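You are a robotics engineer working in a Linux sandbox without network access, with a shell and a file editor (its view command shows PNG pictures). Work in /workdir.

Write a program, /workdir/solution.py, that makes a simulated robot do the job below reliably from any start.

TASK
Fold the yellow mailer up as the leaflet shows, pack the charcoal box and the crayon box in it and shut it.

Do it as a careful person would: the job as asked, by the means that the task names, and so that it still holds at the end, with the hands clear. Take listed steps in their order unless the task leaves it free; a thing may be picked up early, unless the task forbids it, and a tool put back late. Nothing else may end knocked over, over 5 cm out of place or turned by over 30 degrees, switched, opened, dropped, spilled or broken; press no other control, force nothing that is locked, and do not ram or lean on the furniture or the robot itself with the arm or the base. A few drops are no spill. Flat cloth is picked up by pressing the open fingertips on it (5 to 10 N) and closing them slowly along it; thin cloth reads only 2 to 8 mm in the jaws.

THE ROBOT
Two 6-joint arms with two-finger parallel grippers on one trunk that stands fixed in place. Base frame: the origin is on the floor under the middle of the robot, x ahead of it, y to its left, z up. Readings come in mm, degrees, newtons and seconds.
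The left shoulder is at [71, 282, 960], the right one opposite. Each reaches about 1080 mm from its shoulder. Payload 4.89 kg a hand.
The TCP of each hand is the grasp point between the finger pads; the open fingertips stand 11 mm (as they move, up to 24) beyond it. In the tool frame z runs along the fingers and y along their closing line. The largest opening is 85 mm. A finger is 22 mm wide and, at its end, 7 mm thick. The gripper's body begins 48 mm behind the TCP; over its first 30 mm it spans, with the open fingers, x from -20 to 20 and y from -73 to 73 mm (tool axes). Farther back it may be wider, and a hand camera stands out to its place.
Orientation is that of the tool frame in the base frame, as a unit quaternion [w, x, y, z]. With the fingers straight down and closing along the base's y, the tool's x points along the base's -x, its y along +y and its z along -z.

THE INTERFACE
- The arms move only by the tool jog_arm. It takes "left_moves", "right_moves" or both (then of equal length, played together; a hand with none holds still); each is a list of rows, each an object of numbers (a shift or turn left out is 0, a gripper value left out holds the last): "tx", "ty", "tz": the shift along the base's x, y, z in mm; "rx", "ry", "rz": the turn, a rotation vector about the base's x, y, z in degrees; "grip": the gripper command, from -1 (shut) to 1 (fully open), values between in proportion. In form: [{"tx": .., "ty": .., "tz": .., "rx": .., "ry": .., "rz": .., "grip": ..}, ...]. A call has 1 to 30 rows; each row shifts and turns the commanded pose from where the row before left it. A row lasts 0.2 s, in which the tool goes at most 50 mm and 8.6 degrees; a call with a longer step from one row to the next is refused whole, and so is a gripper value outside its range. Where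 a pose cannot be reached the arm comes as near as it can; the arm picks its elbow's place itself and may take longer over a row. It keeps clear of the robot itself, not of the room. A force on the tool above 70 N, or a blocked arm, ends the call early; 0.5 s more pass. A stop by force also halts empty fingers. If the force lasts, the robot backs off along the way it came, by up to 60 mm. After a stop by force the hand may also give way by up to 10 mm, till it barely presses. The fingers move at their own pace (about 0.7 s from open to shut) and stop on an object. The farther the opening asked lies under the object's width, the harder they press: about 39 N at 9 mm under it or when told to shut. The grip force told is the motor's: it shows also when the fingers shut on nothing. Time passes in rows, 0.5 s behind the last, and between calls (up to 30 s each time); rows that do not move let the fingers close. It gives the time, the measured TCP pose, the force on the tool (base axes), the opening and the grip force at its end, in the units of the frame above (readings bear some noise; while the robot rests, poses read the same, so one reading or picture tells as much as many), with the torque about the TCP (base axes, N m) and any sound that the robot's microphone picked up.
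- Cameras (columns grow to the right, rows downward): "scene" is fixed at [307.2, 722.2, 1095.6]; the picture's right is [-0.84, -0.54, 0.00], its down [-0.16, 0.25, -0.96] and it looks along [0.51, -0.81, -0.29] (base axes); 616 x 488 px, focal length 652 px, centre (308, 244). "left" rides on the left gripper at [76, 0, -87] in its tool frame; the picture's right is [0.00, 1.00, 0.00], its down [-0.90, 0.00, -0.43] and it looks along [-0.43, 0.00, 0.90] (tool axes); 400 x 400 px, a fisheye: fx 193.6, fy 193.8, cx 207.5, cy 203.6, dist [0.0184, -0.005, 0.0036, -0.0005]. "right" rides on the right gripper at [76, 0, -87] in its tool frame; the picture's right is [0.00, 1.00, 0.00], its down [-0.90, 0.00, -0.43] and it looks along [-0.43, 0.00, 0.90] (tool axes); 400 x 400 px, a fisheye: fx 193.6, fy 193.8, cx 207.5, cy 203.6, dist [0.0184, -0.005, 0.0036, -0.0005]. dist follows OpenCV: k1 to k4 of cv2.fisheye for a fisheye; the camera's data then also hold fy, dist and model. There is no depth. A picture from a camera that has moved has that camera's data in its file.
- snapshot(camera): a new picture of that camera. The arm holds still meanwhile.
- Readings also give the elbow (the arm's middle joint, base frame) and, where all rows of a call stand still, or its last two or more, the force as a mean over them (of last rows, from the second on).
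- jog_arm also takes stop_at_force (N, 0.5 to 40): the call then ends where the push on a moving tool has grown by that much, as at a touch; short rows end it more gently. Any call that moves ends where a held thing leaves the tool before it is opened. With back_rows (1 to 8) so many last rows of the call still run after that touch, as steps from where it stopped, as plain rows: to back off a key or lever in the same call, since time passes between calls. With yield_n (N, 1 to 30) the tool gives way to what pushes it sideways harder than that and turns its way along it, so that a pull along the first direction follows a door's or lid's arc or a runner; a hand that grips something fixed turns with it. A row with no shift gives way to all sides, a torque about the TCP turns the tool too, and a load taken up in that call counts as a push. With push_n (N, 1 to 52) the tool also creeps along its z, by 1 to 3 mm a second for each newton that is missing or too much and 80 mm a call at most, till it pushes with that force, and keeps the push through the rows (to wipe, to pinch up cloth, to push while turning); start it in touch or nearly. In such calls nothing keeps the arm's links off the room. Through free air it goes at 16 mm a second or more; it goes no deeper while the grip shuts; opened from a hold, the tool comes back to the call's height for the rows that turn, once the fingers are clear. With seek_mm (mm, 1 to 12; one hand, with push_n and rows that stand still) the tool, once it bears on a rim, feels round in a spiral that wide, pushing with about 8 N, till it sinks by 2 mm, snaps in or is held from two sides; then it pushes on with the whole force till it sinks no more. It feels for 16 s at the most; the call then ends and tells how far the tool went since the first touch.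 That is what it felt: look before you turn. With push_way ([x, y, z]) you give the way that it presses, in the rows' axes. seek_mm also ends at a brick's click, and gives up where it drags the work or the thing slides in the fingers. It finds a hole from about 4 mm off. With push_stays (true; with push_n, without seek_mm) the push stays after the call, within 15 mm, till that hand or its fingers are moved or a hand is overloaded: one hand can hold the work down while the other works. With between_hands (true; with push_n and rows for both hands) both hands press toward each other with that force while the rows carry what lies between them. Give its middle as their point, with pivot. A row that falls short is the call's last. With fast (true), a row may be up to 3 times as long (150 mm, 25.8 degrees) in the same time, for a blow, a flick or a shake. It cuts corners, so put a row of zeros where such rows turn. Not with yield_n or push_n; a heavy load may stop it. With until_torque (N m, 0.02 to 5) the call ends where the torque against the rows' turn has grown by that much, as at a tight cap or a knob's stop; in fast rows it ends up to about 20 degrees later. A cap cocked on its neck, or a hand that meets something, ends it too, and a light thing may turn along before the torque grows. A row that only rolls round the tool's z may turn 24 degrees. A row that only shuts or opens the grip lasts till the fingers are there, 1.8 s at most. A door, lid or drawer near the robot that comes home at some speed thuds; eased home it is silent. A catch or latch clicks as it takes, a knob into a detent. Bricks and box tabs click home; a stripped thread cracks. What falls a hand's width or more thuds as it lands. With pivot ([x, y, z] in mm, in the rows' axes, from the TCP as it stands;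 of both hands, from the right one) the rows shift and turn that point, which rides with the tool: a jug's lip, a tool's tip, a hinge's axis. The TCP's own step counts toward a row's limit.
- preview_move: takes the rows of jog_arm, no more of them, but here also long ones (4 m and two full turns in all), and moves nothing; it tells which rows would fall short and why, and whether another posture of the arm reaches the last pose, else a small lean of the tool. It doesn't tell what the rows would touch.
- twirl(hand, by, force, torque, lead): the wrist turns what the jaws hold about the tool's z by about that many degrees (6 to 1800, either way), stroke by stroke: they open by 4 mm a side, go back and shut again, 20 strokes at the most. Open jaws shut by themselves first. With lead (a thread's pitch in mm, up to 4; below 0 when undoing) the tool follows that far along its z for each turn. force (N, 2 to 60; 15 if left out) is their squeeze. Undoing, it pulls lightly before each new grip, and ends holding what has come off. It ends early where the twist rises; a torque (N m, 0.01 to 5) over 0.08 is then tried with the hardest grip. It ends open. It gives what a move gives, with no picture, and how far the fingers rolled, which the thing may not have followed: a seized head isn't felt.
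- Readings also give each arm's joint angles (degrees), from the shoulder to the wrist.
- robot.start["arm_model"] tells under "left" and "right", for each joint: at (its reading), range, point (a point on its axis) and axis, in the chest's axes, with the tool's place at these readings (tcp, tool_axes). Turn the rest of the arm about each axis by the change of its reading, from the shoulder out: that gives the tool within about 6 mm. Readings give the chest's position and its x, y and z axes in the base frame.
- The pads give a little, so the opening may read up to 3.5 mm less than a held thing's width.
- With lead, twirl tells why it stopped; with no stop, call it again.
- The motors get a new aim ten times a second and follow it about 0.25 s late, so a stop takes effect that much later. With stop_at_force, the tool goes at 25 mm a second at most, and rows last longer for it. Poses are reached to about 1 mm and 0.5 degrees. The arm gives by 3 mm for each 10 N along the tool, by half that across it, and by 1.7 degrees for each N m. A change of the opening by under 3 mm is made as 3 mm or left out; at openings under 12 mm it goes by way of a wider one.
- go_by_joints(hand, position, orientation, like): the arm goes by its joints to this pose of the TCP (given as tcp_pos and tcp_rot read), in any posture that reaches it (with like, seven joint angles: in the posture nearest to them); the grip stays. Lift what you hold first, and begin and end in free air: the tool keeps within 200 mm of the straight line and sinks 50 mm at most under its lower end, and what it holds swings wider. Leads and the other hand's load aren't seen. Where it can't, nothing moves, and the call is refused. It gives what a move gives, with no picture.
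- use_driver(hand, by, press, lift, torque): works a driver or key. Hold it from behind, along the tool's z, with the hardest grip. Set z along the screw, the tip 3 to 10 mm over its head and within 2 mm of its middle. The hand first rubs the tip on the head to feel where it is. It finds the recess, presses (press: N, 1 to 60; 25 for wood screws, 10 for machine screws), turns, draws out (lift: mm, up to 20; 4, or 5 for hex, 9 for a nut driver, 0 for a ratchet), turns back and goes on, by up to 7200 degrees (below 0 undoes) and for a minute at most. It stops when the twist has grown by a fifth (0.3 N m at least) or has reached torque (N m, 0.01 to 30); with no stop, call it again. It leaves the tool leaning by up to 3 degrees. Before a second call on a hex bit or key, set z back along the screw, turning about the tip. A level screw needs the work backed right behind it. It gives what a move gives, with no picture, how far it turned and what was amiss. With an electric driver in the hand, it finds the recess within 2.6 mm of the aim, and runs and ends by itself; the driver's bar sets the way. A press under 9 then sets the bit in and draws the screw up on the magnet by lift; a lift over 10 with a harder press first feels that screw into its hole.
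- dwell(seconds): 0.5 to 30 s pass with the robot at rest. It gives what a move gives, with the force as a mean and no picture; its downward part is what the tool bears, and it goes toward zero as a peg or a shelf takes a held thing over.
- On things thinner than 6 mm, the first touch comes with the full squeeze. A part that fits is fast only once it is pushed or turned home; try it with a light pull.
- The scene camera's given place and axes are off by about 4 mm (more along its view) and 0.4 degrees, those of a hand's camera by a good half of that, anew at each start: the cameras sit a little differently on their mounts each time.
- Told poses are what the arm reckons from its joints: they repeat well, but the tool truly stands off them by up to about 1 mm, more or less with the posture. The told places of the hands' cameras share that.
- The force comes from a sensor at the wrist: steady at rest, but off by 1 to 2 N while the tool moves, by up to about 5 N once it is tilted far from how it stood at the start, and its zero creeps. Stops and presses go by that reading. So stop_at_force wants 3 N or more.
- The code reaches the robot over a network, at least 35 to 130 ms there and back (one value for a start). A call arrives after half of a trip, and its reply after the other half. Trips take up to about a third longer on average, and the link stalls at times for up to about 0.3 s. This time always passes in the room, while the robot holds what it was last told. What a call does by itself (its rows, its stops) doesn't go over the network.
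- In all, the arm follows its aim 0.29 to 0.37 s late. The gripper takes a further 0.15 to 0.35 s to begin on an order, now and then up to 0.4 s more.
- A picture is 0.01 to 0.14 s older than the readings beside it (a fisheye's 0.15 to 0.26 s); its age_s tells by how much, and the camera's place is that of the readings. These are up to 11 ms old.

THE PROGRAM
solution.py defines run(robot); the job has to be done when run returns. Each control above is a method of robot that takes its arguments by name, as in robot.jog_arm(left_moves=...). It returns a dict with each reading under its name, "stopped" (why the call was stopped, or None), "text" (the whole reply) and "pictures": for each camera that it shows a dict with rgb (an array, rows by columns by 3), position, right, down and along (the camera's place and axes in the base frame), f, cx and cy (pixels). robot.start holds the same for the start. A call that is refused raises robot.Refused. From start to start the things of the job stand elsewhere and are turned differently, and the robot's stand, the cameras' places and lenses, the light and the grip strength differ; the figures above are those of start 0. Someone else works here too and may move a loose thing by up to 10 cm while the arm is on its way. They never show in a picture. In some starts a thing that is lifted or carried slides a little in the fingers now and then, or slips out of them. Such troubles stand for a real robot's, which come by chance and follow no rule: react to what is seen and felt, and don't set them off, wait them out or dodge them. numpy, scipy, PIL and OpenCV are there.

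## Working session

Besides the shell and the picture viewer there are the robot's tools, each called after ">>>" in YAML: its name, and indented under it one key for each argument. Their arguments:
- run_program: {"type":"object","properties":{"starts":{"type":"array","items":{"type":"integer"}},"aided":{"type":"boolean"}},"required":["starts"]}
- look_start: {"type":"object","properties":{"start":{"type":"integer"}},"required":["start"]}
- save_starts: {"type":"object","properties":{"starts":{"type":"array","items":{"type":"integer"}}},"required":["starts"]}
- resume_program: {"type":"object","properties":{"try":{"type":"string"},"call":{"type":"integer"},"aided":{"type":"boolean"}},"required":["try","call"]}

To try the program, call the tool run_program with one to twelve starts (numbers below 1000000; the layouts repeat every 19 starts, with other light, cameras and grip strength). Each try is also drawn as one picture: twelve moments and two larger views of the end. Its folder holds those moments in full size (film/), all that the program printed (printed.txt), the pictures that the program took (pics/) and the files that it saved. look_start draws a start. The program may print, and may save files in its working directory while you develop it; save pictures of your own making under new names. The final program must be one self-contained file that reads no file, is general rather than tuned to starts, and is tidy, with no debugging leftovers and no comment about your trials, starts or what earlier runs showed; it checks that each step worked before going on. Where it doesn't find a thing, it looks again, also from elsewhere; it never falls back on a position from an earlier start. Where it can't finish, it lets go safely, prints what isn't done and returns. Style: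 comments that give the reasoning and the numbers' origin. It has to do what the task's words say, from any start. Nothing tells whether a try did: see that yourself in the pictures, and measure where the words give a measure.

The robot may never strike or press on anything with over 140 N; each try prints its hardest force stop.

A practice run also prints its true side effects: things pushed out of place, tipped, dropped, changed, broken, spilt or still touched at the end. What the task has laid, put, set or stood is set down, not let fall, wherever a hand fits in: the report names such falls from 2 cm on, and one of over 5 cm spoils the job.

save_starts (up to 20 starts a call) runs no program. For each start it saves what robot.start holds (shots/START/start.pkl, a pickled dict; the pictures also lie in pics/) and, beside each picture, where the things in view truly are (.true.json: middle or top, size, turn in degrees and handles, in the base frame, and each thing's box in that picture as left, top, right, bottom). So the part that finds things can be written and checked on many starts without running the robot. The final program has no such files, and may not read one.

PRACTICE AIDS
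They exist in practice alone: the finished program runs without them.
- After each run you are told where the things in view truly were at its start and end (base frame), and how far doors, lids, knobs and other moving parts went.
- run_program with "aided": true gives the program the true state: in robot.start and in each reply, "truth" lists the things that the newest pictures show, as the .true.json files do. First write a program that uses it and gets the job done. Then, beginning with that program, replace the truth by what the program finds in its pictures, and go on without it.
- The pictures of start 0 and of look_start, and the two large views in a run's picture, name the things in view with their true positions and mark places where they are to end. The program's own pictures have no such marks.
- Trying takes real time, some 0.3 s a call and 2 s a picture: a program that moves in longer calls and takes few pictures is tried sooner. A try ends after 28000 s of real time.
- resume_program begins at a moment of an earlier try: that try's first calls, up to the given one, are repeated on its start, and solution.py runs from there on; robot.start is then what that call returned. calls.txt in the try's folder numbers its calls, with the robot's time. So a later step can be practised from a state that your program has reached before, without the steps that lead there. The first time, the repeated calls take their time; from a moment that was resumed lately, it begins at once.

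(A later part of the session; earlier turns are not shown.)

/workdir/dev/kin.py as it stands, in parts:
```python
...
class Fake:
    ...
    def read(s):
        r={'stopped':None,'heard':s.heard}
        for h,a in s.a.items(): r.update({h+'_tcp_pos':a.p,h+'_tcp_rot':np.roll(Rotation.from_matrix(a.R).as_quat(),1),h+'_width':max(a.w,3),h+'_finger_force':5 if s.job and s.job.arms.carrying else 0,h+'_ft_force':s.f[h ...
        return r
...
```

```bash
cd /workdir && md5sum solution.py && wc -l solution.py && cat dev/inside.py | head -60 && python3 dev/inside.py 069; ls
```

```text
2f9e105b05883155938e24eb0b4f5af3  solution.py
1414 solution.py
"""sheet of the last look into the open mailer, per try"""
exec(open('/workdir/dev/off.py').read())
ims=[]
for d in sorted(sum((glob.glob(f'/workdir/runs/{int(a):03d}_start*') for a in sys.argv[1:]),[])):
    c=[f for f in sorted(glob.glob(d+'/pics/*.json'),key=lambda f:int(f.split('/')[-1].split('_')[0])) if 'scene' not in f and abs(json.load(open(f))['position'][2]-(740+150+98))<14 and abs(json.load(open(f))['position'][1])<60 and int(f.split('/')[-1].split('_')[0])>250]
    if not c: print('none',d); continue
    im=np.array(Image.open(c[-1][:-5]+'.png').convert('RGB'))[95:295,100:320].copy()
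    cv2.putText(im,d.split('/')[-1].replace('_start','.'),(2,14),0,.45,(255,255,255),1); ims.append(im)
sheet(ims,6)
__pycache__
dev
mk.py
mk.sh
pics
runs
shots
solution.py
src
src_final_051.py.bak
src_final_v4.py.bak
src_final_v5.py.bak
src_v1
src_v2
src_v3
src_v4
src_v5
start0
v
```

View /workdir/v/m.png

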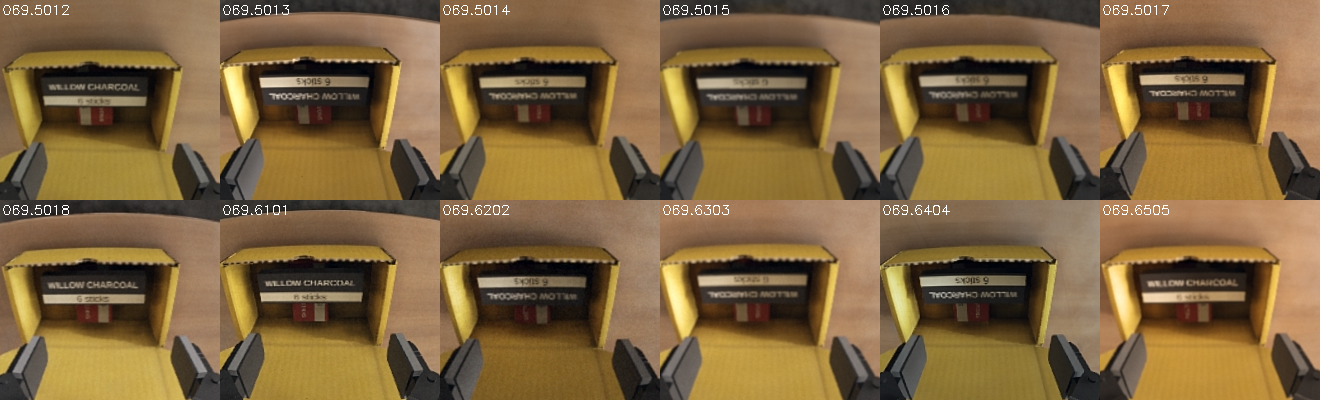

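```bash
cd /workdir && ls runs | tail -14 && ls runs/069_start5012 && grep -nE "open\(|pickle|truth|imwrite|\.save\(|np\.load|import " solution.py; for d in runs/069_*; do echo "== $d"; tail -n 6 $d/printed.txt; done
```

```text
067_start9
068_start5009
069_start5012
069_start5013
069_start5014
069_start5015
069_start5016
069_start5017
069_start5018
069_start6101
069_start6202
069_start6303
069_start6404
069_start6505
calls.txt
film
film.png
pics
printed.txt
solution.py
9:from contextlib import suppress
10:from functools import partial
12:import cv2
13:import numpy as np
14:from scipy.spatial.transform import Rotation
== runs/069_start5012
The mailer is folded, packed and shut.
== runs/069_start5013
While trying to put the crayon box aside: stopped in row 11 (right hand): the held thing left the tool; the commanded pose is now the measured one
The mailer is folded, packed and shut.
== runs/069_start5014
While trying to put the crayon box aside: stopped in row 5 (right hand): the held thing left the tool; the commanded pose is now the measured one
While trying to pack the crayon box: stopped in row 5 (right hand): the held thing left the tool; the commanded pose is now the measured one
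The mailer is folded, packed and shut.
== runs/069_start5015
The mailer is folded, packed and shut.
== runs/069_start5016
The mailer is folded, packed and shut.
== runs/069_start5017
The mailer is folded, packed and shut.
== runs/069_start5018
The mailer is folded, packed and shut.
== runs/069_start6101
The mailer is folded, packed and shut.
== runs/069_start6202
The mailer is folded, packed and shut.
== runs/069_start6303
The mailer is folded, packed and shut.
== runs/069_start6404
The mailer is folded, packed and shut.
== runs/069_start6505
While trying to put the charcoal box aside: stopped in row 13 (left hand): the held thing left the tool; the commanded pose is now the measured one
The mailer is folded, packed and shut.
```

```bash
cd /workdir && md5sum solution.py runs/069_*/solution.py | awk '{print $1}' | sort | uniq -c && python3 -c "import ast;ast.parse(open('solution.py').read());print('parses')" && grep -niE "start [0-9]|trial|earlier run|debug|TODO" solution.py
```

```text
     13 2f9e105b05883155938e24eb0b4f5af3
parses
338:    def score(trial):
339:        change = sum((trial[key] - first[key]) ** 2 for key in keys)
340:        return sum(view.overlap(thing, trial) - cost * change for view in views)
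344:            trials = [{**state, key: state[key] + change} for key in keys for change in (-step, step)]
345:            scores = [score(trial) for trial in trials]
348:            best, state = max(scores), trials[int(np.argmax(scores))]
364:            def pixels(trial):
365:                return np.concatenate(list(view.outlines(thing, trial).values()))[seen]
1405:    todo = job.steps()
1408:        while todo:
1409:            job.insist(*todo[0])
1410:            del todo[0]
1414:        print(f'Stopped, as {failure}. Not done:', ', '.join(words for words, _, _ in todo))
```

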